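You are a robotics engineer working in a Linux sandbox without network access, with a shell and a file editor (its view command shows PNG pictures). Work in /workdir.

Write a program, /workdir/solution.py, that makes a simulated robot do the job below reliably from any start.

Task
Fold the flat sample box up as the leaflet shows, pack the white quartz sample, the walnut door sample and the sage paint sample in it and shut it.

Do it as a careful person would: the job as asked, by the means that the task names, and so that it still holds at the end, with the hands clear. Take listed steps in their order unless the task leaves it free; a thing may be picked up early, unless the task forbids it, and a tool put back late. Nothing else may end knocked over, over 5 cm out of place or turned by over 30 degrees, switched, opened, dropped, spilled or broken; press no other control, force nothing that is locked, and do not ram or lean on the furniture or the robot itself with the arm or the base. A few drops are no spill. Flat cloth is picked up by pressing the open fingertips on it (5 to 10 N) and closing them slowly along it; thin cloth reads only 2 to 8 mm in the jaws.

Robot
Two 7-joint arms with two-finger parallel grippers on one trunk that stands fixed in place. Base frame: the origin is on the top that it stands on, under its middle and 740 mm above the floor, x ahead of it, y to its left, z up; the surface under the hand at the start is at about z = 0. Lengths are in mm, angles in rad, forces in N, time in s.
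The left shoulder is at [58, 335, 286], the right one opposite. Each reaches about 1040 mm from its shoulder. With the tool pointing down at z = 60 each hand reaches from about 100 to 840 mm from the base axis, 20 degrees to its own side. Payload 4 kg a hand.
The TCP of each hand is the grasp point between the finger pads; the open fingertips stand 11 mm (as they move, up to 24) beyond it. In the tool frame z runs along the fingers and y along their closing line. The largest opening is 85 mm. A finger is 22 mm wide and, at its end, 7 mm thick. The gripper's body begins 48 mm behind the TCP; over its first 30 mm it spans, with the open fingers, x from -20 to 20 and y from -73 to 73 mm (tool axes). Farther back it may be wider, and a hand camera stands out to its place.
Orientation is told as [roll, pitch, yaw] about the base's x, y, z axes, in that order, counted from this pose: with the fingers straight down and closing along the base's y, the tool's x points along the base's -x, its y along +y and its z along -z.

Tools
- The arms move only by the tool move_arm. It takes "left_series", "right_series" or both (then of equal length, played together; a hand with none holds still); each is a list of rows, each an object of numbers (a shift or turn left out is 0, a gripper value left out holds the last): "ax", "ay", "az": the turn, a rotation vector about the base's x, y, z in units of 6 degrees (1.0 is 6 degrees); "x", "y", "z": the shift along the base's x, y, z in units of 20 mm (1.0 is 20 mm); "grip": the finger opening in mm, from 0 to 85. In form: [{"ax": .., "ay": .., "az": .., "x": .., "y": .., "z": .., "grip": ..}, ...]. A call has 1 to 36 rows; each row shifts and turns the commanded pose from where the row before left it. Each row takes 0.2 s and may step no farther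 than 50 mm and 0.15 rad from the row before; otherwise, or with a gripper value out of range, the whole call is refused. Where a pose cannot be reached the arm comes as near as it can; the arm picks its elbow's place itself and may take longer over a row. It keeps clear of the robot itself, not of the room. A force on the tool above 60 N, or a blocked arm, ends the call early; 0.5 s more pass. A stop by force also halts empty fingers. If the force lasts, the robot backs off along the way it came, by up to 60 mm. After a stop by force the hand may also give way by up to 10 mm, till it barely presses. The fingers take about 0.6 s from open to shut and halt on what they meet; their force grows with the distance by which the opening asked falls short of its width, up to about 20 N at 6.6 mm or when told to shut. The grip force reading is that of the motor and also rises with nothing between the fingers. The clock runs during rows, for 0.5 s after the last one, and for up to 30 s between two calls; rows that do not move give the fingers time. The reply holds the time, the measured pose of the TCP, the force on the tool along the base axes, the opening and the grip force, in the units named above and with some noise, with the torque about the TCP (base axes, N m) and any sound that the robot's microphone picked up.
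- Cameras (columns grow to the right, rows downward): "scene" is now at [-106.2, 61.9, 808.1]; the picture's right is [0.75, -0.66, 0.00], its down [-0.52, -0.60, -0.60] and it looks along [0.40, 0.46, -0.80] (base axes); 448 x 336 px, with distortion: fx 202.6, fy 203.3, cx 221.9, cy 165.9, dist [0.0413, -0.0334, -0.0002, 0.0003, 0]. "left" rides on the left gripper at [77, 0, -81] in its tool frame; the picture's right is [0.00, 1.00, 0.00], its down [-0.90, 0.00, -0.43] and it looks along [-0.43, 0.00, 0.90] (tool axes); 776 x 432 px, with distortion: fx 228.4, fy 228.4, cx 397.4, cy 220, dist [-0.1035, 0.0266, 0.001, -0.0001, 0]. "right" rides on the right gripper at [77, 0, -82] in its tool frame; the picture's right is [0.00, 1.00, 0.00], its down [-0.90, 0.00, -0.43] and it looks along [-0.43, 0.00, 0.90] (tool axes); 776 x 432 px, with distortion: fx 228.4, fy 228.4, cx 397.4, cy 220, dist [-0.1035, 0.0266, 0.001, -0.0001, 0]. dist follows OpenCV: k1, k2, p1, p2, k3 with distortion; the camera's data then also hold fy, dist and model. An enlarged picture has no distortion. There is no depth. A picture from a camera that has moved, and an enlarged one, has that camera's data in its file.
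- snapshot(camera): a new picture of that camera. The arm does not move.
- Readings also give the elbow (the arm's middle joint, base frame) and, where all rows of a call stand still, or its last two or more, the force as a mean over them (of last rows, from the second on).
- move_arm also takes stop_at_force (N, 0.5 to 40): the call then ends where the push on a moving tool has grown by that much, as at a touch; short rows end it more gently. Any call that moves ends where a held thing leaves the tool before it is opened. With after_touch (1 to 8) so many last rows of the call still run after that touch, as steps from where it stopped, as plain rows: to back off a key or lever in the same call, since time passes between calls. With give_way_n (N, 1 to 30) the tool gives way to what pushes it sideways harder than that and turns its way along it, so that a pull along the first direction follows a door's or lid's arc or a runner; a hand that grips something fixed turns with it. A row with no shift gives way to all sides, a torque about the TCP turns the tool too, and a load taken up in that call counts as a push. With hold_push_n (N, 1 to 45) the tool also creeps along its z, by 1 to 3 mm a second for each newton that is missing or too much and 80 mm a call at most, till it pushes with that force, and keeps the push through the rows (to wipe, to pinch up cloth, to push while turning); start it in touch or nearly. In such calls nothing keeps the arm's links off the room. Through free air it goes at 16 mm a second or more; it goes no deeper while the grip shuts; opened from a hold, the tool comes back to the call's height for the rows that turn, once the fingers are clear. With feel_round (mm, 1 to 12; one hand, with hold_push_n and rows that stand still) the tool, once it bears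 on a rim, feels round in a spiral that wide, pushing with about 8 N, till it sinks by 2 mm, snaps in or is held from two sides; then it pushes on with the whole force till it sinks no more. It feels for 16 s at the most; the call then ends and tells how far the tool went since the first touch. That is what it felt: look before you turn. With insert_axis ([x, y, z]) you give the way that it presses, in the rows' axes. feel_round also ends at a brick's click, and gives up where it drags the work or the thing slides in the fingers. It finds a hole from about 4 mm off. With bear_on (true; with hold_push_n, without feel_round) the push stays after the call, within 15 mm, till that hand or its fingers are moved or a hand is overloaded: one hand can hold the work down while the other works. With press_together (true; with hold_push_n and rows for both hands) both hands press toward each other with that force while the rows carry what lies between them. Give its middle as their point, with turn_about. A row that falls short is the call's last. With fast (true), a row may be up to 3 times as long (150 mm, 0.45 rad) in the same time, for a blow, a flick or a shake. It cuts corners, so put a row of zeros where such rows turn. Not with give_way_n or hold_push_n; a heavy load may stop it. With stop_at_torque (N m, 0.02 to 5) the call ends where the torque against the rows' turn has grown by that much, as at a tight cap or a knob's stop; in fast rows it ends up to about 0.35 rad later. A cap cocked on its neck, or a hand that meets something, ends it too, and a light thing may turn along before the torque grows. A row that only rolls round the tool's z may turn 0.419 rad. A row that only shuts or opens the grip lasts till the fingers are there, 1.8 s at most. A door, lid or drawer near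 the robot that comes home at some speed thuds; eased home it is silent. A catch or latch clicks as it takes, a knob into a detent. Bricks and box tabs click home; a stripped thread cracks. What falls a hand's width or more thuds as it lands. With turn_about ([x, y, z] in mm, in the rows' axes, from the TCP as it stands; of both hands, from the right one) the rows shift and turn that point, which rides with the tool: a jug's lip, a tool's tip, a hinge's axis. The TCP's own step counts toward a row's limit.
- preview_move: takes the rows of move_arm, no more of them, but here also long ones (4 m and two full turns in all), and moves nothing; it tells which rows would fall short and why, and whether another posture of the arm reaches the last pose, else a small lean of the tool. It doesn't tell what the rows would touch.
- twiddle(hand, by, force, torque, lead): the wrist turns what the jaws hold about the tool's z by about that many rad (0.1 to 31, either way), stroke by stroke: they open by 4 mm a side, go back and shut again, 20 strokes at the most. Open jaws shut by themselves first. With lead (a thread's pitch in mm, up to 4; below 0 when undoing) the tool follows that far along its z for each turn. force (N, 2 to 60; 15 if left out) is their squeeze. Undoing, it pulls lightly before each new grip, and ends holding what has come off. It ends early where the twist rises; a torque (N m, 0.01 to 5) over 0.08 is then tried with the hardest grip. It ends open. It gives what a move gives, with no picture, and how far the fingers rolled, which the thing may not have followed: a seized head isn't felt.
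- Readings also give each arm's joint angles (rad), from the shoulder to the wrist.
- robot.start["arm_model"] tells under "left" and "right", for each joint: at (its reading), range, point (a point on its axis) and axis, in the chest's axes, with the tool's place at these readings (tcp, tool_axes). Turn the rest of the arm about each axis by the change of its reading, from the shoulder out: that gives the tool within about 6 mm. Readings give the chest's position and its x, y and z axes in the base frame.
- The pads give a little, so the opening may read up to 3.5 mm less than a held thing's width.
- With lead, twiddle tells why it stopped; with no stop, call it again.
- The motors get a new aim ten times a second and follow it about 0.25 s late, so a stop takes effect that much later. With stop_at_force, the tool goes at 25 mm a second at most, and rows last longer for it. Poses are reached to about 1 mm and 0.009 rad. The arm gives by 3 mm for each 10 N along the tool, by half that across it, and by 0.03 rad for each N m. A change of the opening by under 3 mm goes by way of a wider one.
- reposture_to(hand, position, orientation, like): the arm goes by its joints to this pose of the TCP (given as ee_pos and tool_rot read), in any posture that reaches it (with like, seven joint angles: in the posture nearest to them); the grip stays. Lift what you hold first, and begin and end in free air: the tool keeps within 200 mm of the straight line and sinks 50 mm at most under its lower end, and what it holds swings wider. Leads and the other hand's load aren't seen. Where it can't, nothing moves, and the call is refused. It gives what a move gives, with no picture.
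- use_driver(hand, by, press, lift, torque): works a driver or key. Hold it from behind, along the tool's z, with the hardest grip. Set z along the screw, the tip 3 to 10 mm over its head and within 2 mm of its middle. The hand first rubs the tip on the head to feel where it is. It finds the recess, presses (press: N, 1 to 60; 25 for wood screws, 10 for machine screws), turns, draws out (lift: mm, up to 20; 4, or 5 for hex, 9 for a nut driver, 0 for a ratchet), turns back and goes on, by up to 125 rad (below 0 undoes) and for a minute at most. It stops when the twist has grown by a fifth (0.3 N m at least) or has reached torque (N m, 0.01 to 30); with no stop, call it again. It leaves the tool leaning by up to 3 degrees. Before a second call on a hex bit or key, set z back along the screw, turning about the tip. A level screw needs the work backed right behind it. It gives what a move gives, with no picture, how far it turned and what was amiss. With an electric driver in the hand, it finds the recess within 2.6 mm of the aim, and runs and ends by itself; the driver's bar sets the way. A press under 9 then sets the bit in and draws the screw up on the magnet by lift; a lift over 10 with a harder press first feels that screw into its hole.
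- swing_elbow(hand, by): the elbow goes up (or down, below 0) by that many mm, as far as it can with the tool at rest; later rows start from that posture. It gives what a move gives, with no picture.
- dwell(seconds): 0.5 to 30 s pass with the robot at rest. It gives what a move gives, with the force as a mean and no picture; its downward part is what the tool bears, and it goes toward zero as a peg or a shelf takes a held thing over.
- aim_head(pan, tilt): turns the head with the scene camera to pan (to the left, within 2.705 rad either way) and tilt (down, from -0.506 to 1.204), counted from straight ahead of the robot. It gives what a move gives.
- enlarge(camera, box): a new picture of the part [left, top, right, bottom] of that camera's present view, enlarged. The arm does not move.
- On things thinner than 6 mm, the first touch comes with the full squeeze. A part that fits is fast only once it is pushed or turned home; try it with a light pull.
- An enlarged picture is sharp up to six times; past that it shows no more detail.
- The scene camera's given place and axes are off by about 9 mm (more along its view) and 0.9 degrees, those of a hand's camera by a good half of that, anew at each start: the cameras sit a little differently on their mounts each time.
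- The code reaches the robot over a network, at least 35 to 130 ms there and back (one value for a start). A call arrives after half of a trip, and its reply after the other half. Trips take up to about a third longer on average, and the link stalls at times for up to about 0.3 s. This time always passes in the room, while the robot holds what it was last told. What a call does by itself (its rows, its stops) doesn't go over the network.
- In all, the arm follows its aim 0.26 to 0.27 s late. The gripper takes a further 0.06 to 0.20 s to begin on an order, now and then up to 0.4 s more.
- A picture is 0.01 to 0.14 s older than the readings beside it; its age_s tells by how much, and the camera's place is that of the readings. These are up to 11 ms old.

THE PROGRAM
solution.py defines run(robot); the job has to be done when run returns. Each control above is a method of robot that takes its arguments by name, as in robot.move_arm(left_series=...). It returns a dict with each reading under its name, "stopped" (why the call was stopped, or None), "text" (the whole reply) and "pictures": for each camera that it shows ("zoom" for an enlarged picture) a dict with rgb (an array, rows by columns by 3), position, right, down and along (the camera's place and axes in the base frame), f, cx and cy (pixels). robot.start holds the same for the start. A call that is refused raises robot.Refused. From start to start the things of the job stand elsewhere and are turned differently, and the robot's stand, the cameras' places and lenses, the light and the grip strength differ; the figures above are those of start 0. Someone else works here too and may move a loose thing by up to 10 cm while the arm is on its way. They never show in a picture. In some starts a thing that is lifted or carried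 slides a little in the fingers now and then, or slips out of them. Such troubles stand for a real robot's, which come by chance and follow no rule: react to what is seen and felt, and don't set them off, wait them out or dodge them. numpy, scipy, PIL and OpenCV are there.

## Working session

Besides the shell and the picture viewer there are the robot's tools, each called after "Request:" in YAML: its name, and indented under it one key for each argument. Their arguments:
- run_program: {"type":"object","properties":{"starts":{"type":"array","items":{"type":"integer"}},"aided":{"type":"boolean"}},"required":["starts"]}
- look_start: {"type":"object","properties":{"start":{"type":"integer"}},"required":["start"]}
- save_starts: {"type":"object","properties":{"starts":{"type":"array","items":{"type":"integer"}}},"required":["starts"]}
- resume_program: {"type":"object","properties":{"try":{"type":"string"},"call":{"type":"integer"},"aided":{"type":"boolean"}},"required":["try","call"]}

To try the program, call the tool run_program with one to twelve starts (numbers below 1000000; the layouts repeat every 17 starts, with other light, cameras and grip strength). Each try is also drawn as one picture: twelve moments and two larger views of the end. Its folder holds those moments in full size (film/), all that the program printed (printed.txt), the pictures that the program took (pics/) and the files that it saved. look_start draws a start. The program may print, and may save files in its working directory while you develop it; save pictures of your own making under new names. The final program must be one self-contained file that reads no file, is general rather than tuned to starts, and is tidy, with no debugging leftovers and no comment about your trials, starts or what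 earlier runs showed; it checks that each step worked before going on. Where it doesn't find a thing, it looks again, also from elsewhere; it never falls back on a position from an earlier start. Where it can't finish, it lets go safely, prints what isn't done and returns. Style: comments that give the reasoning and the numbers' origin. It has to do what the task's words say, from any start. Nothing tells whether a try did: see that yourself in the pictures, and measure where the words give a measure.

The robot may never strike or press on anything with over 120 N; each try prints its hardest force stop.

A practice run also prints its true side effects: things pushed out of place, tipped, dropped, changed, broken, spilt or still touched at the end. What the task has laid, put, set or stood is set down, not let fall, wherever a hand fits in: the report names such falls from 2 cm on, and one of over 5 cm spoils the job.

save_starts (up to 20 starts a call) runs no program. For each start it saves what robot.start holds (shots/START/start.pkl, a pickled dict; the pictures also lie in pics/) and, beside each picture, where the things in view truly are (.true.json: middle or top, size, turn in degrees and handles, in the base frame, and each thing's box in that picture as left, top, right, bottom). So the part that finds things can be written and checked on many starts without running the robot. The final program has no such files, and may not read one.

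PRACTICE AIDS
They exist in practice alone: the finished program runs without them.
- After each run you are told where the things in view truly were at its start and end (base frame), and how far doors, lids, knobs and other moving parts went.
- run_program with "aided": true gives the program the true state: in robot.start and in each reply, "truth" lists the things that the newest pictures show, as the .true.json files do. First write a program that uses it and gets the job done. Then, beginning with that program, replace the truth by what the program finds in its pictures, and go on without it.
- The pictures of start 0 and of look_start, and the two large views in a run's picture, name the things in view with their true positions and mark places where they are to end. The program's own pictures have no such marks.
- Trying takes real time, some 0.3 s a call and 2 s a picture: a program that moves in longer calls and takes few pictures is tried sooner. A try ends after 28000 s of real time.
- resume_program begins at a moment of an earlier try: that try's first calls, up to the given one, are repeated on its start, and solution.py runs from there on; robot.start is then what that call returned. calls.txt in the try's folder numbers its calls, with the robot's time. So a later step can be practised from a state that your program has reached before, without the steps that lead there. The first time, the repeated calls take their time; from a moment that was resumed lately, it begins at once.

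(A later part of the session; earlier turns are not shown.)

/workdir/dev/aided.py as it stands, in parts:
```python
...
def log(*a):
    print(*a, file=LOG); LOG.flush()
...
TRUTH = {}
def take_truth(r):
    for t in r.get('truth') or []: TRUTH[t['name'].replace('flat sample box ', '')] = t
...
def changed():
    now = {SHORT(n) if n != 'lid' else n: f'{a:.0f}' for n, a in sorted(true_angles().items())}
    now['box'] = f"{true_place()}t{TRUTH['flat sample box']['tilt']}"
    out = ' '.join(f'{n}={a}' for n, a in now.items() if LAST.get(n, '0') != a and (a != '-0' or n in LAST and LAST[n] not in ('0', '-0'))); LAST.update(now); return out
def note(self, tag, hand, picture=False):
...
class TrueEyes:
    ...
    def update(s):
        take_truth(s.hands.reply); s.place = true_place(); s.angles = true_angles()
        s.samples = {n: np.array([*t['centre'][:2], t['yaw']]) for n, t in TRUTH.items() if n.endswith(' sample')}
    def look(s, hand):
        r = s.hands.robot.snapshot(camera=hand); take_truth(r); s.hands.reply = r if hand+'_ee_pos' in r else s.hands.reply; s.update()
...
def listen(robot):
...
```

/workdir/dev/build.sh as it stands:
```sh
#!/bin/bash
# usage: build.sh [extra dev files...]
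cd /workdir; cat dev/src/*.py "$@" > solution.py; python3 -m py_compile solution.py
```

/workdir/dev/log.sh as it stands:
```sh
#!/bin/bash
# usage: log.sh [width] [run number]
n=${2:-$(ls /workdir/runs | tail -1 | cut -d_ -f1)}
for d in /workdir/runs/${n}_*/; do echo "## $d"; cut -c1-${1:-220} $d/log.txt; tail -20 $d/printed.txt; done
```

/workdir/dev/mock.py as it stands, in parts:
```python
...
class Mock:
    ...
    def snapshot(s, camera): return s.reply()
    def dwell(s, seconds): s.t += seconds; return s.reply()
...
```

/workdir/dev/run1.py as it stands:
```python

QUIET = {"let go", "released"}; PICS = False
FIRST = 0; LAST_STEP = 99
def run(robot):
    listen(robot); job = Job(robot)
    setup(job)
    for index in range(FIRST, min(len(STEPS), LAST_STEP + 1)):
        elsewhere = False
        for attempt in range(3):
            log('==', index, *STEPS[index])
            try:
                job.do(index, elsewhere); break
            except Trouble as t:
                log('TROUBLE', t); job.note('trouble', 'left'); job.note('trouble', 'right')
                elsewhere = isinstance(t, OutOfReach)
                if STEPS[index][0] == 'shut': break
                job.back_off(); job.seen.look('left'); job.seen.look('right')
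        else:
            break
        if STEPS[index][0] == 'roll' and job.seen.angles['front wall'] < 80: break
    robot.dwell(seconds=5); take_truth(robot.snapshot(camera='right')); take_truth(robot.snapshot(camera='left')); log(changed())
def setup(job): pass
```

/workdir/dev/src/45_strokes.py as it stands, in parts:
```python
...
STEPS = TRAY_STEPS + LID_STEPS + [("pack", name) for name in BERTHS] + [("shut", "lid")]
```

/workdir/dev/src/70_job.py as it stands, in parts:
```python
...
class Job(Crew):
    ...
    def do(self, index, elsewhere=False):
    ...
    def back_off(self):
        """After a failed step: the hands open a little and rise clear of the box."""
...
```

```bash
cd /workdir && cat dev/src/70_job.py; cat dev/aided.py; ls tmp | head -80
```

```text
# --------------------------------------------------------------------------- the job

CREASE_FORCE = 25.0
SEAT_FORCE = 30.0
LIFT_ANGLE = np.radians(46)  # lifted this far, a panel stays up by 20 degrees


class Job(Crew):
    def __init__(self, robot):
        super().__init__(robot)
        self.packed = set()

    def stroke(self, hand, poses, **options):
        """Moves through poses given in the box's frame."""
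        self.hands.must_move(hand, *self.in_room(poses), **options)

    # ---- folding

    def lift_edge(self, hand, edge, length, beyond, force):
        """Gets a panel that lies flat off the table, by friction on its edge; True if it rose.

        The fingertips find the table and then the edge, press toward the crease and rise. The
        arm bends by a centimetre under that push, so each move is set by the force that it feels.
        """
        hands = self.hands
        out = placed(self.seen.place)[0] @ edge.out
        self.stroke(hand, edge.poses([(length + beyond, HOVER), (length + beyond, 12)]), step=30.0)
        if not hands.shift(hand, -18 * UP, step=3.0, stop_at_force=3.0):
            raise Trouble("the fingertips did not find the table")
        hands.shift(hand, (11 - beyond) * out, step=9.0)
        if not hands.shift(hand, -30 * out, step=3.0, stop_at_force=6.0):
            return False
        self.note("edge", hand)
        start = to = hands.pose(hand)[0]
        wanted = -force * out + UP
        for _ in range(16):
            aim = hands.aim[hand][0]
            by = to - hands.pose(hand)[0] + hands.give(hand) @ (wanted + hands.force(hand))
            hands.must_move(hand, [aim + by / 2] + [aim + by] * 3)
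            self.note("lift", hand)
            at, felt = hands.pose(hand)[0], hands.force(hand)
            height, inward = (at - start)[2], (start - at) @ out
            if height < 4 and inward > 12 or hands.force(self.holder)[2] < 10:
                raise Trouble("the box slides away under the holding hand")
            angle = np.arcsin(np.clip(height / length, 0, 0.9))
            radial = np.cos(angle) * out + np.sin(angle) * UP
            push = felt @ radial
            if height > 4 and (push < 2 or angle > LIFT_ANGLE or inward > 0.4 * length):
                break
            ahead = angle + (9 if height > 4 else 4 if push > 0.75 * force else 0) / length
            to = at + length * (np.cos(ahead) * out + np.sin(ahead) * UP - radial)
            wanted = -force * radial + (push * radial - felt if height > 4 else 2 * UP)
        hands.must_move(hand, [at + 3 * radial, start + 16 * out + (height + 4) * UP], step=12.0)
        self.note("released", hand)
        return height > 4 and np.linalg.norm(felt) > 1.8

    def fold_flat_panel(self, name, hand, choice):
        edge = EdgeStroke(name, *choice)
        length = panel_length(name)
        points = push_points(length, DEEPEST[kind_of(name)])
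        # Leaning against the push to come, the holding hand adds its friction to the table's.
        self.hold_down(0.22 * self.hands.force(self.holder)[2] * placed(self.seen.place)[0] @ edge.out)
        if self.seen.angles.get(name, 0) < 14 and not self.lift_edge(hand, edge, length, 18, edge_force(name)):
            raise Trouble("its edge slips off the fingertips")
        self.stroke(hand, edge.poses([(points[0][0], 12), points[0]]), step=15.0)
        self.stroke(hand, edge.poses(points), step=7.0)
        self.note("deepest", hand)
        if name not in ROLL:
            self.hands.bear_down(hand, CREASE_FORCE, 24)
            self.note("creased", hand)
        x, z = points[-1]
        self.stroke(hand, edge.poses([(x + 12, z + 30), (x + 30, HOVER + 30)] if z < 20 else
                                     [(length, z - 15), (length + 10, HOVER + 10)]), step=20.0)

    def fold_ear(self, name, hand, choice):
        angles = self.seen.angles
        sweep = np.linspace(angles.get(name, 0) - 22, DEEPEST["ear"], 14)
        P, R, opening = ear_path(name, angles, sweep, *choice)
        self.stroke(hand, (P[:2], R[:2], opening[:2]), step=20.0)
        self.stroke(hand, (P[2:-1], R[2:-1], opening[2:-1]), step=12.0, stop_at_force=14.0)
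        self.hands.wait(hand, 24)
        self.note("deepest", hand)
        P, R, opening = ear_path(name, angles, [120, 90], *choice)
        self.stroke(hand, (P[1:], R[1:], opening[1:]), step=20.0)

    def stand_side(self, name, hand, choice):
        P, R, opening = self.in_room(stand_path(name, *choice))
        self.hands.must_move(hand, P[:2], R[:2], 0, step=25.0)
        self.hands.must_move(hand, P[2], step=8.0)
        self.note("pushed", hand)
        self.hands.must_move(hand, P[3:], step=20.0)

    def pinch_and_lift(self, hand, poses, back):
        """The jaws come down, shut, lift, wait for the crease to set, and leave by the last poses."""
        hands = self.hands
        P, R, opening = self.in_room(poses)
        hands.work(hand, P[:2], R[:2], opening[:2], step=20.0)
        hands.work(hand, P[2:3], R[2:3], opening[2:3])
        hands.wait(hand, 2)
        self.note("pinched", hand)
        hands.work(hand, P[3:-back], R[3:-back], opening[3:-back], step=10.0)
        hands.wait(hand, 8)
        self.note("raised", hand)
        hands.work(hand, P[-back:], R[-back:], opening[-back:], step=14.0)

    def lift_lid(self, name, hand, choice):
        self.pinch_and_lift(hand, jaw_poses("lid flap", lift_lid_lines(), *choice), 3)

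    def roll_front(self, name, hand, choice):
        hands = self.hands
        P, R, opening = self.in_room(jaw_poses(name, roll_lines(self.seen.angles), *choice))
        hands.work(hand, P[:2], R[:2], opening[:2], step=20.0)
        hands.work(hand, P[2:-1], R[2:-1], opening[2:-1], step=8.0, angle=0.07)
        self.note("rolled", hand)
        hands.set_grip(hand, 0)
        hands.wait(hand, 12)
        self.note("squeezed", hand)
        hands.set_grip(hand, 26)
        hands.work(hand, P[-1:], R[-1:], opening[-1:], step=20.0)

    def seat_tabs(self, name, hand, choice):
        hands = self.hands
        P, R, _ = self.in_room(seat_path(*choice))
        hands.must_move(hand, [P[0], P[1] + 8 * UP], R[0], 0, step=20.0)
        hands.move(hand, P[1] - 3 * UP, step=3.0, stop_at_force=4.0)
        hands.bear_down(hand, SEAT_FORCE, 15)
        self.note("seated", hand)
        hands.must_move(hand, P[0], step=15.0)

    def push_lid(self, hand, choice, end):
        edge = EdgeStroke("back wall", *choice)
        slope = self.seen.angles.get("back wall", 0) + self.seen.angles.get("lid", 0)
        points = lid_points(slope - 4, end)
        self.stroke(hand, edge.poses([points[0] + (35, 50), points[0] + (35, -15)]), step=25.0)
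        for k in range(0, len(points), 2):
            self.stroke(hand, edge.poses(points[k:k + 2]), step=14.0)
            self.note(f"lid {k}", hand)
            if np.linalg.norm(self.hands.force(hand)) > 14:
                raise Trouble("the lid is stuck")
        return edge, points

    def stand_lid(self, name, hand, choice):
        edge, points = self.push_lid(hand, choice, 98)
        self.hands.wait(hand, 25)
        self.note("held", hand)
        back = lid_points(40, 98)[::-1]
        self.stroke(hand, edge.poses(np.vstack([back, back[-1] + (30, 70)])), step=25.0)

    def shut_lid(self, name, hand, choice):
        edge, points = self.push_lid(hand, choice, 180)
        self.hands.bear_down(hand, 15.0, 30)
        self.note("pressed", hand)
        self.stroke(hand, edge.poses([points[-1] + (0, 10)]), step=3.0)
        self.note("eased", hand)
        self.stroke(hand, edge.poses([points[-1] + (0, 140)]), step=15.0)

    def pack(self, name):
        R, t = placed(self.seen.place)
        x, y, yaw = BERTHS[name]
        goal = np.array([*(R @ [x, y, 0] + t)[:2], yaw + self.seen.place[2]])
        if not any(self.carry(name, hand, goal, CARD, GRASP_LEANS, 57.0) for hand in self.takers(name)):
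            raise OutOfReach("no hand can take it to the box")
        self.packed.add(name)

    def steps_from(self, index):
        """The steps from this one on, each with the box as the one before leaves it."""
        angles, steps = self.seen.angles, []
        for kind, name in STEPS[index:index + 9]:
            steps.append(pack_step(name, angles, self.takers(name) or HANDS) if kind == "pack"
                         else make_step(kind, name, angles))
            angles = after(kind, name, angles)
        return steps

    def do(self, index, elsewhere=False):
        kind, name = STEPS[index]
        angles = self.seen.angles
        step = (pack_step(name, angles, self.takers(name) or HANDS) if kind == "pack"
                else make_step(kind, name, angles))
        score = step.score(self.arms, self.seen.place, self.seen.room, MARGIN)
        self.trace("score", score)
        if index and (elsewhere or score is None or score < FAIR_SCORE - 8):
            self.shift_box(self.steps_from(index), elsewhere)
        if kind == "pack":
            return self.pack(name)
        pairs = step.pairs(self.arms, self.seen.place, self.seen.room.solids)
        if pairs:
            _, _, way, *_ = pairs[0]
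            low = step.work.balls[way].reshape(-1, 3)
            self.clear(on_places(np.vstack([low[low[:, 2] < 45], step.points]), self.seen.place), self.seen.place)
        hand, choice = self.take_places(step)
        self.trace("way", hand, choice)
        {"crease": self.fold_flat_panel, "ear": self.fold_ear, "stand": self.stand_side,
         "roll": self.roll_front, "seat": self.seat_tabs, "lift": self.lift_lid,
         "upright": self.stand_lid, "shut": self.shut_lid}[kind](name, hand, choice)
        self.seen.look(hand)
        self.note("done", hand)

    def back_off(self):
        """After a failed step: the hands open a little and rise clear of the box."""
        hands = self.hands
        for hand in sorted(HANDS, key=lambda h: h == self.holder):
            P, R = hands.aim[hand] = hands.pose(hand)
            if 1 < hands.width(hand) < 60:
                hands.set_grip(hand, hands.width(hand) + 16)
            rise = HOVER - (P + TIP * R[:, 2])[2]
            if rise > 5:
                hands.move(hand, P + rise * UP, step=15.0)
        self.holder = None

# ---- dev only
import time
np.set_printoptions(suppress=True, precision=1, linewidth=200)
LOG = open('log.txt', 'w')
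def log(*a):
    print(*a, file=LOG); LOG.flush()
I = lambda v: ','.join(f'{int(round(x))}' for x in v)
SHORT = lambda n: ''.join(w[0] for w in n.replace('lid flap','f l a p').split()) if ' ' in n else n
TRUTH = {}
def take_truth(r):
    for t in r.get('truth') or []: TRUTH[t['name'].replace('flat sample box ', '')] = t
def true_place():
    b = TRUTH['flat sample box']; return np.array([*b['centre'][:2], b['yaw']-90.])
def true_angles():
    return {n: t['now'] for n, t in TRUTH.items() if 'now' in t}
QUIET = set(); LAST = {}
def changed():
    now = {SHORT(n) if n != 'lid' else n: f'{a:.0f}' for n, a in sorted(true_angles().items())}
    now['box'] = f"{true_place()}t{TRUTH['flat sample box']['tilt']}"
    out = ' '.join(f'{n}={a}' for n, a in now.items() if LAST.get(n, '0') != a and (a != '-0' or n in LAST and LAST[n] not in ('0', '-0'))); LAST.update(now); return out
def note(self, tag, hand, picture=False):
    if tag in QUIET: return
    h = self.hands
    if picture and PICS: take_truth(h.robot.snapshot(camera=OTHER[hand]))
    take_truth(h.reply); R, t = placed(self.seen.place); P, rot = h.pose(hand)
    extra = [l[:110] for l in h.reply['text'].split('\n') if 'allow a turn' not in l and not any(l.startswith(k) for k in ('time_s','left_','right_','chest','head','hardest','stops')) and 'as much as was asked' not in l]
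    b = TRUTH.get('flat sample box')
    log(f"{h.reply['time_s']:5.0f} {tag} {hand[0]} tip={I(R.T@(P+tip_reach(h.width(hand))*rot[:,2]-t))} e={I(R.T@(P-h.aim[hand][0]))} F={I(R.T@h.force(hand))} w={h.width(hand):.0f} oF={I(R.T@h.force(OTHER[hand]))} {extra or ''}",
        changed())
Job.note = note
Job.trace = lambda self, *a: log('  ', *[np.round(x) if isinstance(x,(float,np.ndarray)) else x for x in a])
PICS = True
class TrueEyes:
    def __init__(s, hands):
        s.hands = hands
        if START is not None: take_truth({'truth': KNOWN[START % 17]})
        take_truth(hands.robot.start)
        if 'sample box leaflet' not in TRUTH: take_truth(hands.robot.snapshot(camera='scene'))
        s.room, s.wall_n, s.wall_d = truth_room(TRUTH); s.update()
    def update(s):
        take_truth(s.hands.reply); s.place = true_place(); s.angles = true_angles()
        s.samples = {n: np.array([*t['centre'][:2], t['yaw']]) for n, t in TRUTH.items() if n.endswith(' sample')}
    def look(s, hand):
        r = s.hands.robot.snapshot(camera=hand); take_truth(r); s.hands.reply = r if hand+'_ee_pos' in r else s.hands.reply; s.update()
    def sample_solids(s, but=None):
        return Solids(sample_solid(v) for n, v in s.samples.items() if n != but)
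Eyes = TrueEyes
ROUTINE = ('time_s','left_','right_','chest','head pan','hardest','stops')
def listen(robot):
    inner = robot.move_arm
    def move_arm(**k):
        r = inner(**k)
        for l in r['text'].split('\n'):
            if l.strip() and not l.startswith(ROUTINE) and not any(w in l for w in ('allow a turn', 'as much as was asked', 'stopped in row')):
                log('      HEARD', f"{r['time_s']:.0f}", l[:160])
        return r
    robot.move_arm = move_arm
leaf.png
log.txt
m.png
m1.txt
m2.txt
map0.npz
map1.npz
map15.npz
map6.npz
maps.png
scenes.png
sol_map.py
src_v1
top.png
```

View /workdir/tmp/leaf.png

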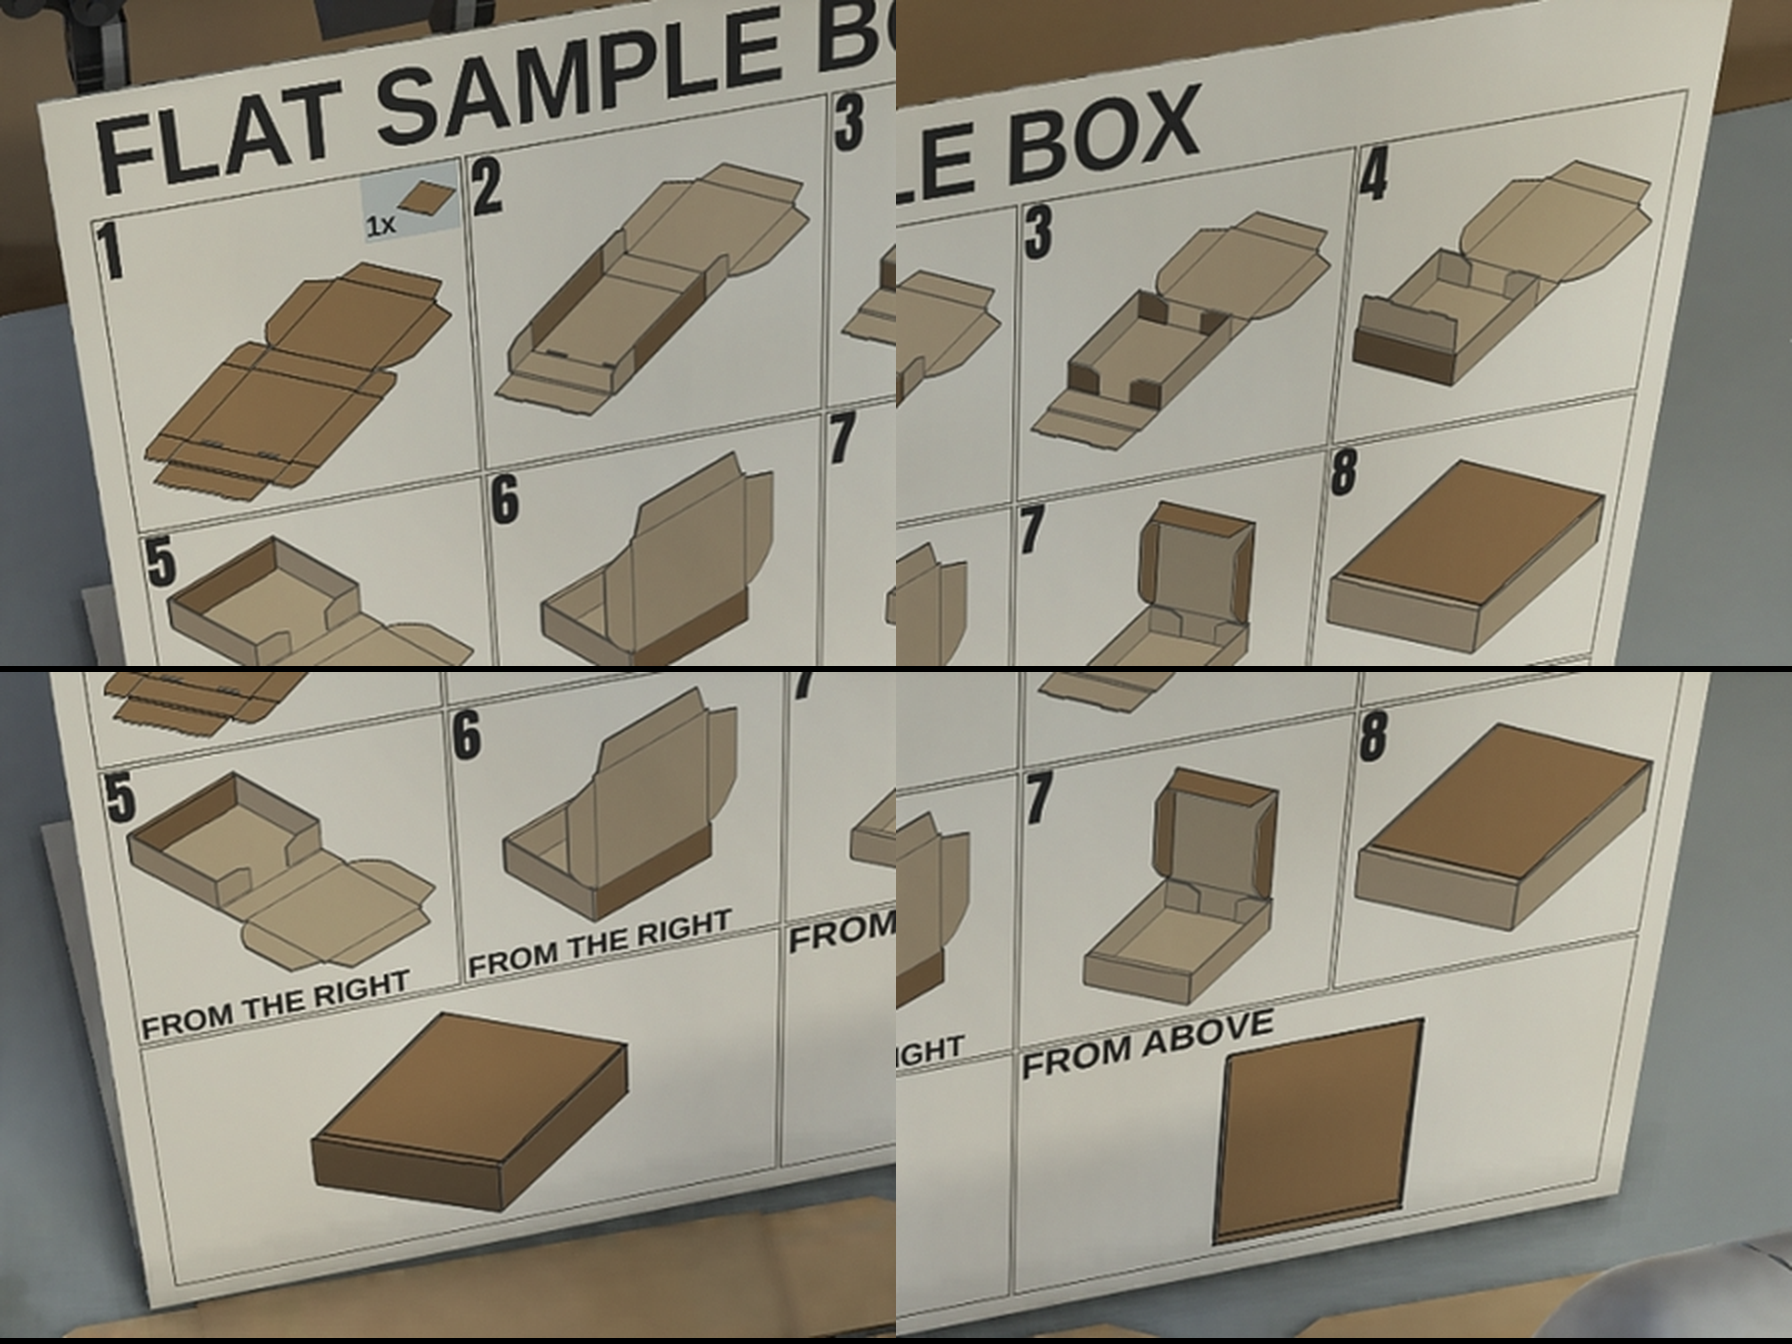

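```bash
cd /workdir && cat dev/src/50_motion.py; grep -n "" runs/047_start9/calls.txt | sed -n '275,480p' | cut -c1-90 | awk 'NR%6==0'
```

```text
# --------------------------------------------------------------------------- moving

class Hands:
    """Sends paths of TCP poses to the robot and keeps its newest readings."""

    def __init__(self, robot):
        self.robot, self.reply = robot, robot.start
        self.arms = {hand: Arm(robot.start, hand) for hand in HANDS}
        self.aim = {hand: self.pose(hand) for hand in HANDS}  # rows count from the last aim
        self.passed = 0  # how many of its poses the last stopped move had passed
        self.grip = {hand: min(self.width(hand), 85.0) for hand in HANDS}

    def pose(self, hand):
        angles = self.reply[hand + "_tool_rot"]
        return (np.array(self.reply[hand + "_ee_pos"], float),
                Rotation.from_euler("xyz", angles).as_matrix() @ TOOL_DOWN)

    def joints(self, hand):
        return np.array(self.reply[hand + "_joint angles"], float)

    def force(self, hand):
        return np.array(self.reply[hand + "_ft_force"], float)

    def give(self, hand):
        return self.arms[hand].give(self.joints(hand))[1]

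    def width(self, hand):
        return float(self.reply[hand + "_grip_width"])

    def move(self, hand, P, R=None, opening=None, step=45.0, angle=0.14, **options):
        """Goes through the poses in rows of at most `step` mm; tells why it stopped, if it did."""
        P = np.reshape(P, (-1, 3))
        R = np.broadcast_to(self.aim[hand][1] if R is None else R, (len(P), 3, 3))
        opening = np.broadcast_to(self.grip[hand] if opening is None else opening, len(P))
        keys = (np.vstack([self.aim[hand][0], P]), np.concatenate([self.aim[hand][1][None], R]))
        numbers = densify(*keys, np.arange(len(P) + 1), step, angle)[2]
        P, R, opening = densify(*keys, np.r_[self.grip[hand], opening], step, angle)
        done = 0
        while done < len(P):
            rows, (at, facing) = [], self.aim[hand]
            for k in range(done, min(done + 36, len(P))):
                values = np.r_[(P[k] - at) / 20, np.degrees(rotvec(R[k] @ facing.T)) / 6]
                rows.append(dict(zip(("x", "y", "z", "ax", "ay", "az"), values.tolist())))
                # The jaws take a step of under 3 mm by way of a wider opening, so gather those.
                change = abs(opening[k] - self.grip[hand])
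                if change >= 3.5 or (change > 1.5 and k == len(P) - 1):
                    rows[-1]["grip"] = self.grip[hand] = float(np.clip(opening[k], 0, 85))
                at, facing = P[k], R[k]
            done += len(rows)
            self.reply = self.robot.move_arm(**{hand + "_series": rows}, **options)
            self.aim[hand] = at, facing
            why = self.reply["stopped"] or ("out of reach" in self.reply["text"] and "out of reach")
            # A stop or a kept push shifts the robot's aim; in free air it is where the hand is.
            astray = (np.linalg.norm(self.force(hand)) < 3
                      and np.linalg.norm(self.pose(hand)[0] - at) > 3)
            if why or astray or "hold_push_n" in options:
                self.aim[hand] = self.pose(hand)
            if why:
                row = re.search(r"in row (\d+)", why)
                at_row = done - len(rows) + (int(row.group(1)) - 1 if row else 0)
                self.passed = int(np.ceil(numbers[min(at_row, len(P) - 1)] - 1e-6)) - 1
                self.grip[hand] = float(opening[min(at_row, len(P) - 1)])
                return why
        return None

    def must_move(self, hand, P, R=None, opening=None, **options):
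        why = self.move(hand, P, R, opening, **options)
        if why:
            raise Trouble(f"the {hand} hand was stopped: {why}")

    def work(self, hand, P, R, opening, **options):
        """Goes through poses in which card may come and go between the fingers.

        The robot stops when it does, as if it had dropped something; the path then goes on.
        """
        for _ in range(8):
            why = self.move(hand, P, R, opening, **options)
            if not why:
                return
            if "left the tool" not in why:
                break
            P, R, opening = P[self.passed:], R[self.passed:], opening[self.passed:]
        raise Trouble(f"the {hand} hand was stopped: {why}")

    def shift(self, hand, by, **options):
        return self.move(hand, self.aim[hand][0] + by, **options)

    def wait(self, hand, rows=2, **options):
        """Rows that stand still: the arm catches up, and the force is read as a mean."""
        return self.move(hand, np.tile(self.aim[hand][0], (rows, 1)), **options)

    def bear_down(self, hand, force, rows, sideways=np.zeros(3), **options):
        """Presses down with up to this force, and sideways with that; tells the force it took.

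        The arm gives aslant, and pressing straight down would drag the box along. So the tool
        creeps the way that the arm gives.
        """
        joints, give = self.arms[hand].give(self.joints(hand))
        axis = unit(give @ -UP)
        force = min(force, MOST_GIVE / np.linalg.norm(joints @ UP))
        for push in force * np.array([1, 0.85, 0.7]):
            to = self.aim[hand][0] + give @ (sideways + self.force(hand) * [1, 1, 0])
            if not self.move(hand, [to] * rows, hold_push_n=float((sideways - push * UP) @ axis),
                             insert_axis=axis.tolist(), **options):
                break
        return self.force(hand)[2]

    def set_grip(self, hand, opening):
        self.grip[hand] = float(opening)
        self.reply = self.robot.move_arm(**{hand + "_series": [{"grip": float(opening)}]})

    def reposture(self, hand, q):
        _, _, P, R = self.arms[hand].forward(q)
        angles = Rotation.from_matrix(R @ TOOL_DOWN).as_euler("xyz")
        try:
            self.reply = self.robot.reposture_to(hand=hand, position=P.tolist(),
                                                 orientation=angles.tolist(), like=q.tolist())
        except self.robot.Refused as refusal:
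            raise Trouble(f"the {hand} arm refused a posture: {refusal}")
        self.aim[hand] = self.pose(hand)
        if self.reply["stopped"]:
            raise Trouble(f"the {hand} arm was stopped: {self.reply['stopped']}")

    def travel(self, hand, goal, around, rng, opening=None):
        """Takes an arm through free air to the posture `goal`; False if there is no route."""
        arm = self.arms[hand]
        widths = {self.grip[hand], self.grip[hand] if opening is None else opening}

        def room_of(q):
            return np.min([posture_room(arm, q, width, around) for width in widths], axis=0)

        start = self.joints(hand)
        route = find_route(arm, start, goal, room_of, rng)
        if route is None:
            return False
        line = np.vstack([joint_line(a, b, 0.06)[1:] for a, b in zip(route, route[1:])])
        _, _, P, R = arm.forward(line)
        # Rows are three times as quick as reposture_to, but the elbow then goes its own way.
        drifted, kept = arm.follow(start, P, R)
        rest = joint_line(drifted[-1], goal)
        least = min(MARGIN + 4, room_of(np.array([start, goal])).min() - 3)
        if (kept.all() and np.abs(goal - drifted[-1]).max() < 0.8
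                and room_of(np.vstack([drifted, rest])).min() > least):
            keys = row_indices(P, R)
            self.must_move(hand, P[keys], R[keys], opening, step=49.0, angle=0.148)
            if np.abs(self.joints(hand) - goal).max() > 0.12:
                self.reposture(hand, goal)
        else:
            if opening is not None and abs(opening - self.grip[hand]) > 1:
                self.set_grip(hand, opening)
            for a, b in zip(route, route[1:]):
                # In short pieces, so that it has no cause to pick a path of its own.
                _, _, P, _ = arm.forward(joint_line(a, b))
                pieces = int(np.linalg.norm(np.diff(P, axis=0), axis=1).sum() / 250) + 1
                for q in np.linspace(a, b, pieces + 1)[1:]:
                    self.reposture(hand, q)
        return True


def row_indices(P, R):
    """Thins a finely cut path out to the poses that one row each can reach."""
    keys, last = [0], 0
    for k in range(1, len(P) - 1):
        turned = np.linalg.norm(rotvec(R[k + 1] @ R[last].T))
        if np.linalg.norm(P[k + 1] - P[last]) > 48 or turned > 0.145:
            keys.append(k)
            last = k
    return keys + [len(P) - 1]
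280:280 520.5 s move_arm
286:286 586.5 s move_arm
292:292 594.9 s move_arm
298:298 603.5 s snapshot
304:304 622.2 s reposture_to
310:310 631.0 s move_arm
316:316 640.0 s move_arm
322:322 655.4 s move_arm
328:328 663.5 s move_arm
334:334 689.2 s move_arm
340:340 698.4 s move_arm
346:346 714.5 s move_arm
352:352 727.6 s reposture_to
358:358 738.2 s reposture_to
364:364 746.7 s move_arm
370:370 755.5 s move_arm
376:376 770.7 s snapshot
382:382 789.8 s move_arm
388:388 797.8 s move_arm
394:394 811.3 s snapshot
400:400 825.6 s move_arm
406:406 837.6 s move_arm
412:412 846.5 s move_arm
418:418 863.5 s move_arm
424:424 878.0 s move_arm
430:430 886.7 s snapshot
436:436 900.8 s move_arm
442:442 912.7 s move_arm
448:448 925.0 s reposture_to
454:454 937.9 s move_arm
460:460 948.8 s move_arm
466:466 957.8 s move_arm
472:472 976.7 s snapshot
```

```bash
cd /workdir && sed -n '374,380p' runs/047_start9/calls.txt && cat > dev/x5.py <<'EOF'
START = 9
def run(robot):
    listen(robot); job = Job(robot)
    job.seen.look('left'); job.seen.look('right')
    for n, a in {'front wall': 89.5, 'wall top': 93, 'inner wall': 86, 'left front ear': 89.5, 'right front ear': 89.5, 'left side': 91, 'right side': 91, 'left back ear': 81, 'right back ear': 74, 'lid flap':100, 'left lid wing':100, 'right lid wing':100}.items():
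        TRUTH.setdefault(n, {'now': a})
    job.seen.update(); log(job.seen.angles)
    for index in (2, 6, 14, 15, 19):
        log('==', index, *STEPS[index])
        try:
            job.do(index)
        except Trouble as t:
            log('TROUBLE', t); job.note('trouble', 'left'); job.note('trouble', 'right')
            if index == 19: break
            job.back_off()
    robot.dwell(seconds=5); take_truth(robot.snapshot(camera='right')); take_truth(robot.snapshot(camera='left')); log(changed())
EOF
dev/build.sh dev/truthroom.py dev/aided.py dev/run1.py dev/x5.py
```

```text
374 768.8 s move_arm
375 770.6 s move_arm
376 770.7 s snapshot
377 772.4 s move_arm
378 773.5 s move_arm
379 780.9 s reposture_to
380 788.1 s reposture_to
```

Request:
resume_program:
  try: "047_start9"
  call: 376
  aided: true

```text
start 9: the program ran to its end; ended at 926 s after 78 calls; force stops 1, the hardest at 60 N; side effects: none; picture: runs/048_start9/film.png
truly, at the start (base frame, mm): flat sample box middle [312.0, 362.0, 2.0], turned 108.0 degrees; white quartz sample middle [632.0, 616.0, 10.0], turned -45.0 degrees; flat sample box inside top [310.0, 361.0, 3.0], turned 108.0 degrees; walnut door sample middle [423.0, 663.0, 10.0], turned 16.0 degrees; sage paint sample middle [600.0, 354.0, 10.0], turned -135.0 degrees; sample box leaflet middle [364.0, 30.0, 133.0], turned -142.0 degrees; flat sample box right front ear middle [392.0, 511.0, 2.0], turned to -0.0 degrees (shut 90.0, open 0.0); flat sample box wall top middle [456.0, 408.0, 2.0], turned to -0.0 degrees (shut 90.0, open 0.0); flat sample box front wall middle [428.0, 399.0, 2.0], turned to -0.0 degrees (shut 90.0, open 0.0); flat sample box inner wall middle [483.0, 417.0, 2.0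], turned to 0.0 degrees (shut 90.0, open 0.0); flat sample box right side middle [276.0, 473.0, 2.0], turned to 0.0 degrees (shut 90.0, open 0.0); flat sample box left front ear middle [465.0, 288.0, 2.0], turned to -0.0 degrees (shut 90.0, open 0.0); flat sample box left side middle [348.0, 250.0, 2.0], turned to 0.0 degrees (shut 90.0, open 0.0); flat sample box left back ear middle [233.0, 213.0, 2.0], turned to 0.0 degrees (shut 90.0, open 0.0); flat sample box right back ear middle [160.0, 435.0, 2.0], turned to 0.0 degrees (shut 90.0, open 0.0); flat sample box back wall middle [196.0, 324.0, 2.0], turned to -0.0 degrees (shut 90.0, open 0.0)
truly, at the end (base frame, mm): flat sample box middle [466.0, 374.0, 2.0], turned 110.0 degrees; white quartz sample middle [632.0, 616.0, 10.0], turned -45.0 degrees; flat sample box inside top [465.0, 373.0, 3.0], turned 110.0 degrees; walnut door sample middle [423.0, 663.0, 10.0], turned 16.0 degrees; sage paint sample middle [720.0, 480.0, 10.0], turned -135.0 degrees; flat sample box wall top middle [554.0, 406.0, 53.0], turned to 83.0 degrees (shut 90.0, open 0.0); flat sample box left side middle [498.0, 288.0, 27.0], turned to 91.2 degrees (shut 90.0, open 0.0); flat sample box inner wall middle [550.0, 405.0, 28.0], turned to 96.1 degrees (shut 90.0, open 0.0); flat sample box front wall middle [557.0, 407.0, 27.0], turned to 89.5 degrees (shut 90.0, open 0.0); flat sample box left back ear middle [401.0, 283.0, 26.0], turned to 90.4 degrees (shut 90.0, open 0.0); flat sample box right side middle [434.0, 460.0, 27.0], turned to 88.8 degrees (shut 90.0, open 0.0); flat sample box right back ear middle [349.0, 399.0, 28.0], turned to 74.5 degrees (shut 90.0, open 0.0); flat sample box back wall middle [352.0, 331.0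, 3.0], turned to 3.6 degrees (shut 90.0, open 0.0); flat sample box left lid wing middle [281.0, 216.0, 58.0], turned to 100.1 degrees (shut 90.0, open 0.0); flat sample box lid middle [248.0, 292.0, 38.0], turned to 17.6 degrees (shut 90.0, open 0.0); flat sample box right lid wing middle [223.0, 372.0, 58.0], turned to 99.9 degrees (shut 90.0, open 0.0)
truly, parts that move: flat sample box right front ear turns from 90 (shut) to 0 (open) degrees: -0 at the start, -0 to 90.1 on the way, 89.9 at the end; flat sample box wall top turns from 90 (shut) to 0 (open) degrees: -0 at the start, -0 to 94.9 on the way, 83 at the end; flat sample box front wall turns from 90 (shut) to 0 (open) degrees: -0 at the start, -0 to 89.6 on the way, 89.5 at the end; flat sample box inner wall turns from 90 (shut) to 0 (open) degrees: 0 at the start, 0 to 96.1 on the way, 96.1 at the end; flat sample box right side turns from 90 (shut) to 0 (open) degrees: 0 at the start, 0 to 91.2 on the way, 88.8 at the end; flat sample box left front ear turns from 90 (shut) to 0 (open) degrees: -0 at the start, -0 to 89.6 on the way, 89.6 at the end; flat sample box left side turns from 90 (shut) to 0 (open) degrees: 0 at the start, 0 to 91.3 on the way, 91.2 at the end; flat sample box left back ear turns from 90 (shut) to 0 (open) degrees: 0 at the start, 0 to 155.9 on the way, 90.4 at the end
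```

```bash
cd /workdir; dev/log.sh 220 | grep -v " lift l\| lift r" | head -120
```

```text
## /workdir/runs/048_start9/
{'left lid wing': 100.2, 'lid': 0.1, 'lid flap': 100.5, 'right lid wing': 100.0, 'back wall': -0.2, 'left back ear': 81.2, 'right back ear': 74.1, 'right side': 91.1, 'left side': 91.2, 'inner wall': 86.2, 'wall top': 93
== 2 ear right back ear
   score 48.0
TROUBLE the right hand was stopped: stopped in row 2 (right hand): the force on the tool passed its limit at 60 N (the readings are from after the stop); the commanded pose is now the measured one
  770 trouble l tip=-244,99,102 e=0,0,0 F=1,0,-1 w=0 oF=-1,0,2 ['stopped in row 2 (right hand): the force on the tool passed its limit at 60 N (the readings are from after the'] fw=90 iw=86 lbe=81 lfe=90 llw=100 ls=91 fl
  770 trouble r tip=-249,-44,3 e=0,0,0 F=-1,0,2 w=0 oF=1,0,-1 ['stopped in row 2 (right hand): the force on the tool passed its limit at 60 N (the readings are from after the'] 
== 6 ear left back ear
   score 55.0
  781 bear l tip=-1,0,5 e=0,0,0 F=0,0,39 w=0 oF=0,-1,0  
   way right (180, 26, 180)
  803 deepest r tip=-64,-63,30 e=-1,1,1 F=0,0,0 w=0 oF=0,-1,39  bw=0 lbe=156
  805 done r tip=-104,-53,79 e=0,0,1 F=0,0,0 w=0 oF=0,0,40  lbe=90
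== 14 lift back wall
   score 62.0
   way right (0, -24, 1)
  820 pinched r tip=-330,0,22 e=0,0,0 F=3,1,1 w=3 oF=0,-1,40  flap=90
  828 raised r tip=-235,-3,192 e=2,-2,-7 F=5,1,-10 w=3 oF=0,-2,39  bw=21 iw=96 lid=36 flap=62 rbe=78 rs=88 wt=83 box=[463. 370.  20.]t0
  831 done r tip=-282,6,180 e=0,0,0 F=0,1,0 w=50 oF=-2,-2,40  bw=2 flap=81 rbe=75 rs=89
== 15 upright back wall
   score 51.0
  843 bear l tip=0,0,7 e=0,0,0 F=0,-1,39 w=0 oF=1,0,0  lid=10 rbe=74 box=[461. 370.  20.]t0
   way right (-45, -24, -1)
  853 lid 0 r tip=-334,-45,43 e=0,0,-1 F=0,-2,1 w=0 oF=-1,0,39  bw=4 lid=14 flap=88
  855 lid 2 r tip=-314,-45,96 e=0,0,0 F=-2,0,0 w=0 oF=0,-1,39  bw=10 lid=23
  857 lid 4 r tip=-279,-46,142 e=1,-1,0 F=-1,0,1 w=0 oF=0,0,39  bw=13 lid=35 rbe=75
  858 lid 6 r tip=-237,-46,179 e=1,-1,0 F=-2,0,1 w=0 oF=0,0,39  bw=14 lid=50
  860 lid 8 r tip=-187,-45,204 e=0,0,-1 F=-1,1,0 w=0 oF=0,0,39  bw=1 lid=11 flap=94
  862 lid 10 r tip=-131,-45,217 e=0,0,0 F=0,0,0 w=0 oF=-1,-1,39  
  864 lid 12 r tip=-87,-45,216 e=0,0,-1 F=1,0,0 w=0 oF=-1,0,39  
  869 held r tip=-87,-45,216 e=0,0,-1 F=0,0,0 w=0 oF=0,0,39  
  874 done r tip=-318,-45,203 e=0,0,-1 F=0,0,0 w=0 oF=0,0,39  
== 19 shut lid
   score 67.0
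   way left (-45, -24, -1)
  888 lid 0 l tip=-334,-44,46 e=0,1,0 F=0,1,0 w=0 oF=0,1,0  bw=2 lid=15 rbe=74 box=[460. 370.  20.]t0
  890 lid 2 l tip=-312,-44,99 e=0,1,1 F=-1,0,1 w=0 oF=0,0,0  bw=3 lid=17 box=[465. 373.  20.]t0
  891 lid 4 l tip=-280,-45,144 e=0,0,1 F=0,0,0 w=0 oF=0,0,0  bw=4 lid=18 box=[466. 374.  21.]t0
  893 lid 6 l tip=-238,-44,180 e=0,1,1 F=0,1,1 w=0 oF=0,-1,-1  
  894 lid 8 l tip=-188,-45,205 e=0,0,0 F=0,0,0 w=0 oF=0,0,-1  
  896 lid 10 l tip=-133,-45,217 e=-1,0,0 F=0,0,0 w=0 oF=0,0,0  
  898 lid 12 l tip=-87,-45,218 e=0,0,1 F=1,0,1 w=0 oF=0,0,-1  
  899 lid 14 l tip=-50,-45,207 e=-1,0,0 F=0,-1,0 w=0 oF=-1,0,0  
  901 lid 16 l tip=-20,-45,184 e=-1,0,1 F=0,-1,0 w=0 oF=0,0,0  
  902 lid 18 l tip=3,-45,155 e=0,0,0 F=0,0,0 w=0 oF=0,1,0  
  904 lid 20 l tip=18,-44,122 e=-1,1,0 F=0,0,1 w=0 oF=-1,0,0  
  905 lid 22 l tip=30,-45,91 e=-1,0,1 F=0,1,0 w=0 oF=1,1,0  
  907 lid 24 l tip=34,-44,57 e=-1,1,0 F=1,0,0 w=0 oF=1,0,0  
  913 pressed l tip=24,-40,20 e=0,0,0 F=1,0,13 w=0 oF=0,1,0  
  918 eased l tip=32,-44,61 e=0,0,0 F=1,0,0 w=0 oF=0,0,0  box=[466. 374.  20.]t0
  920 done l tip=29,-46,197 e=0,0,0 F=0,0,1 w=0 oF=0,0,0  
```

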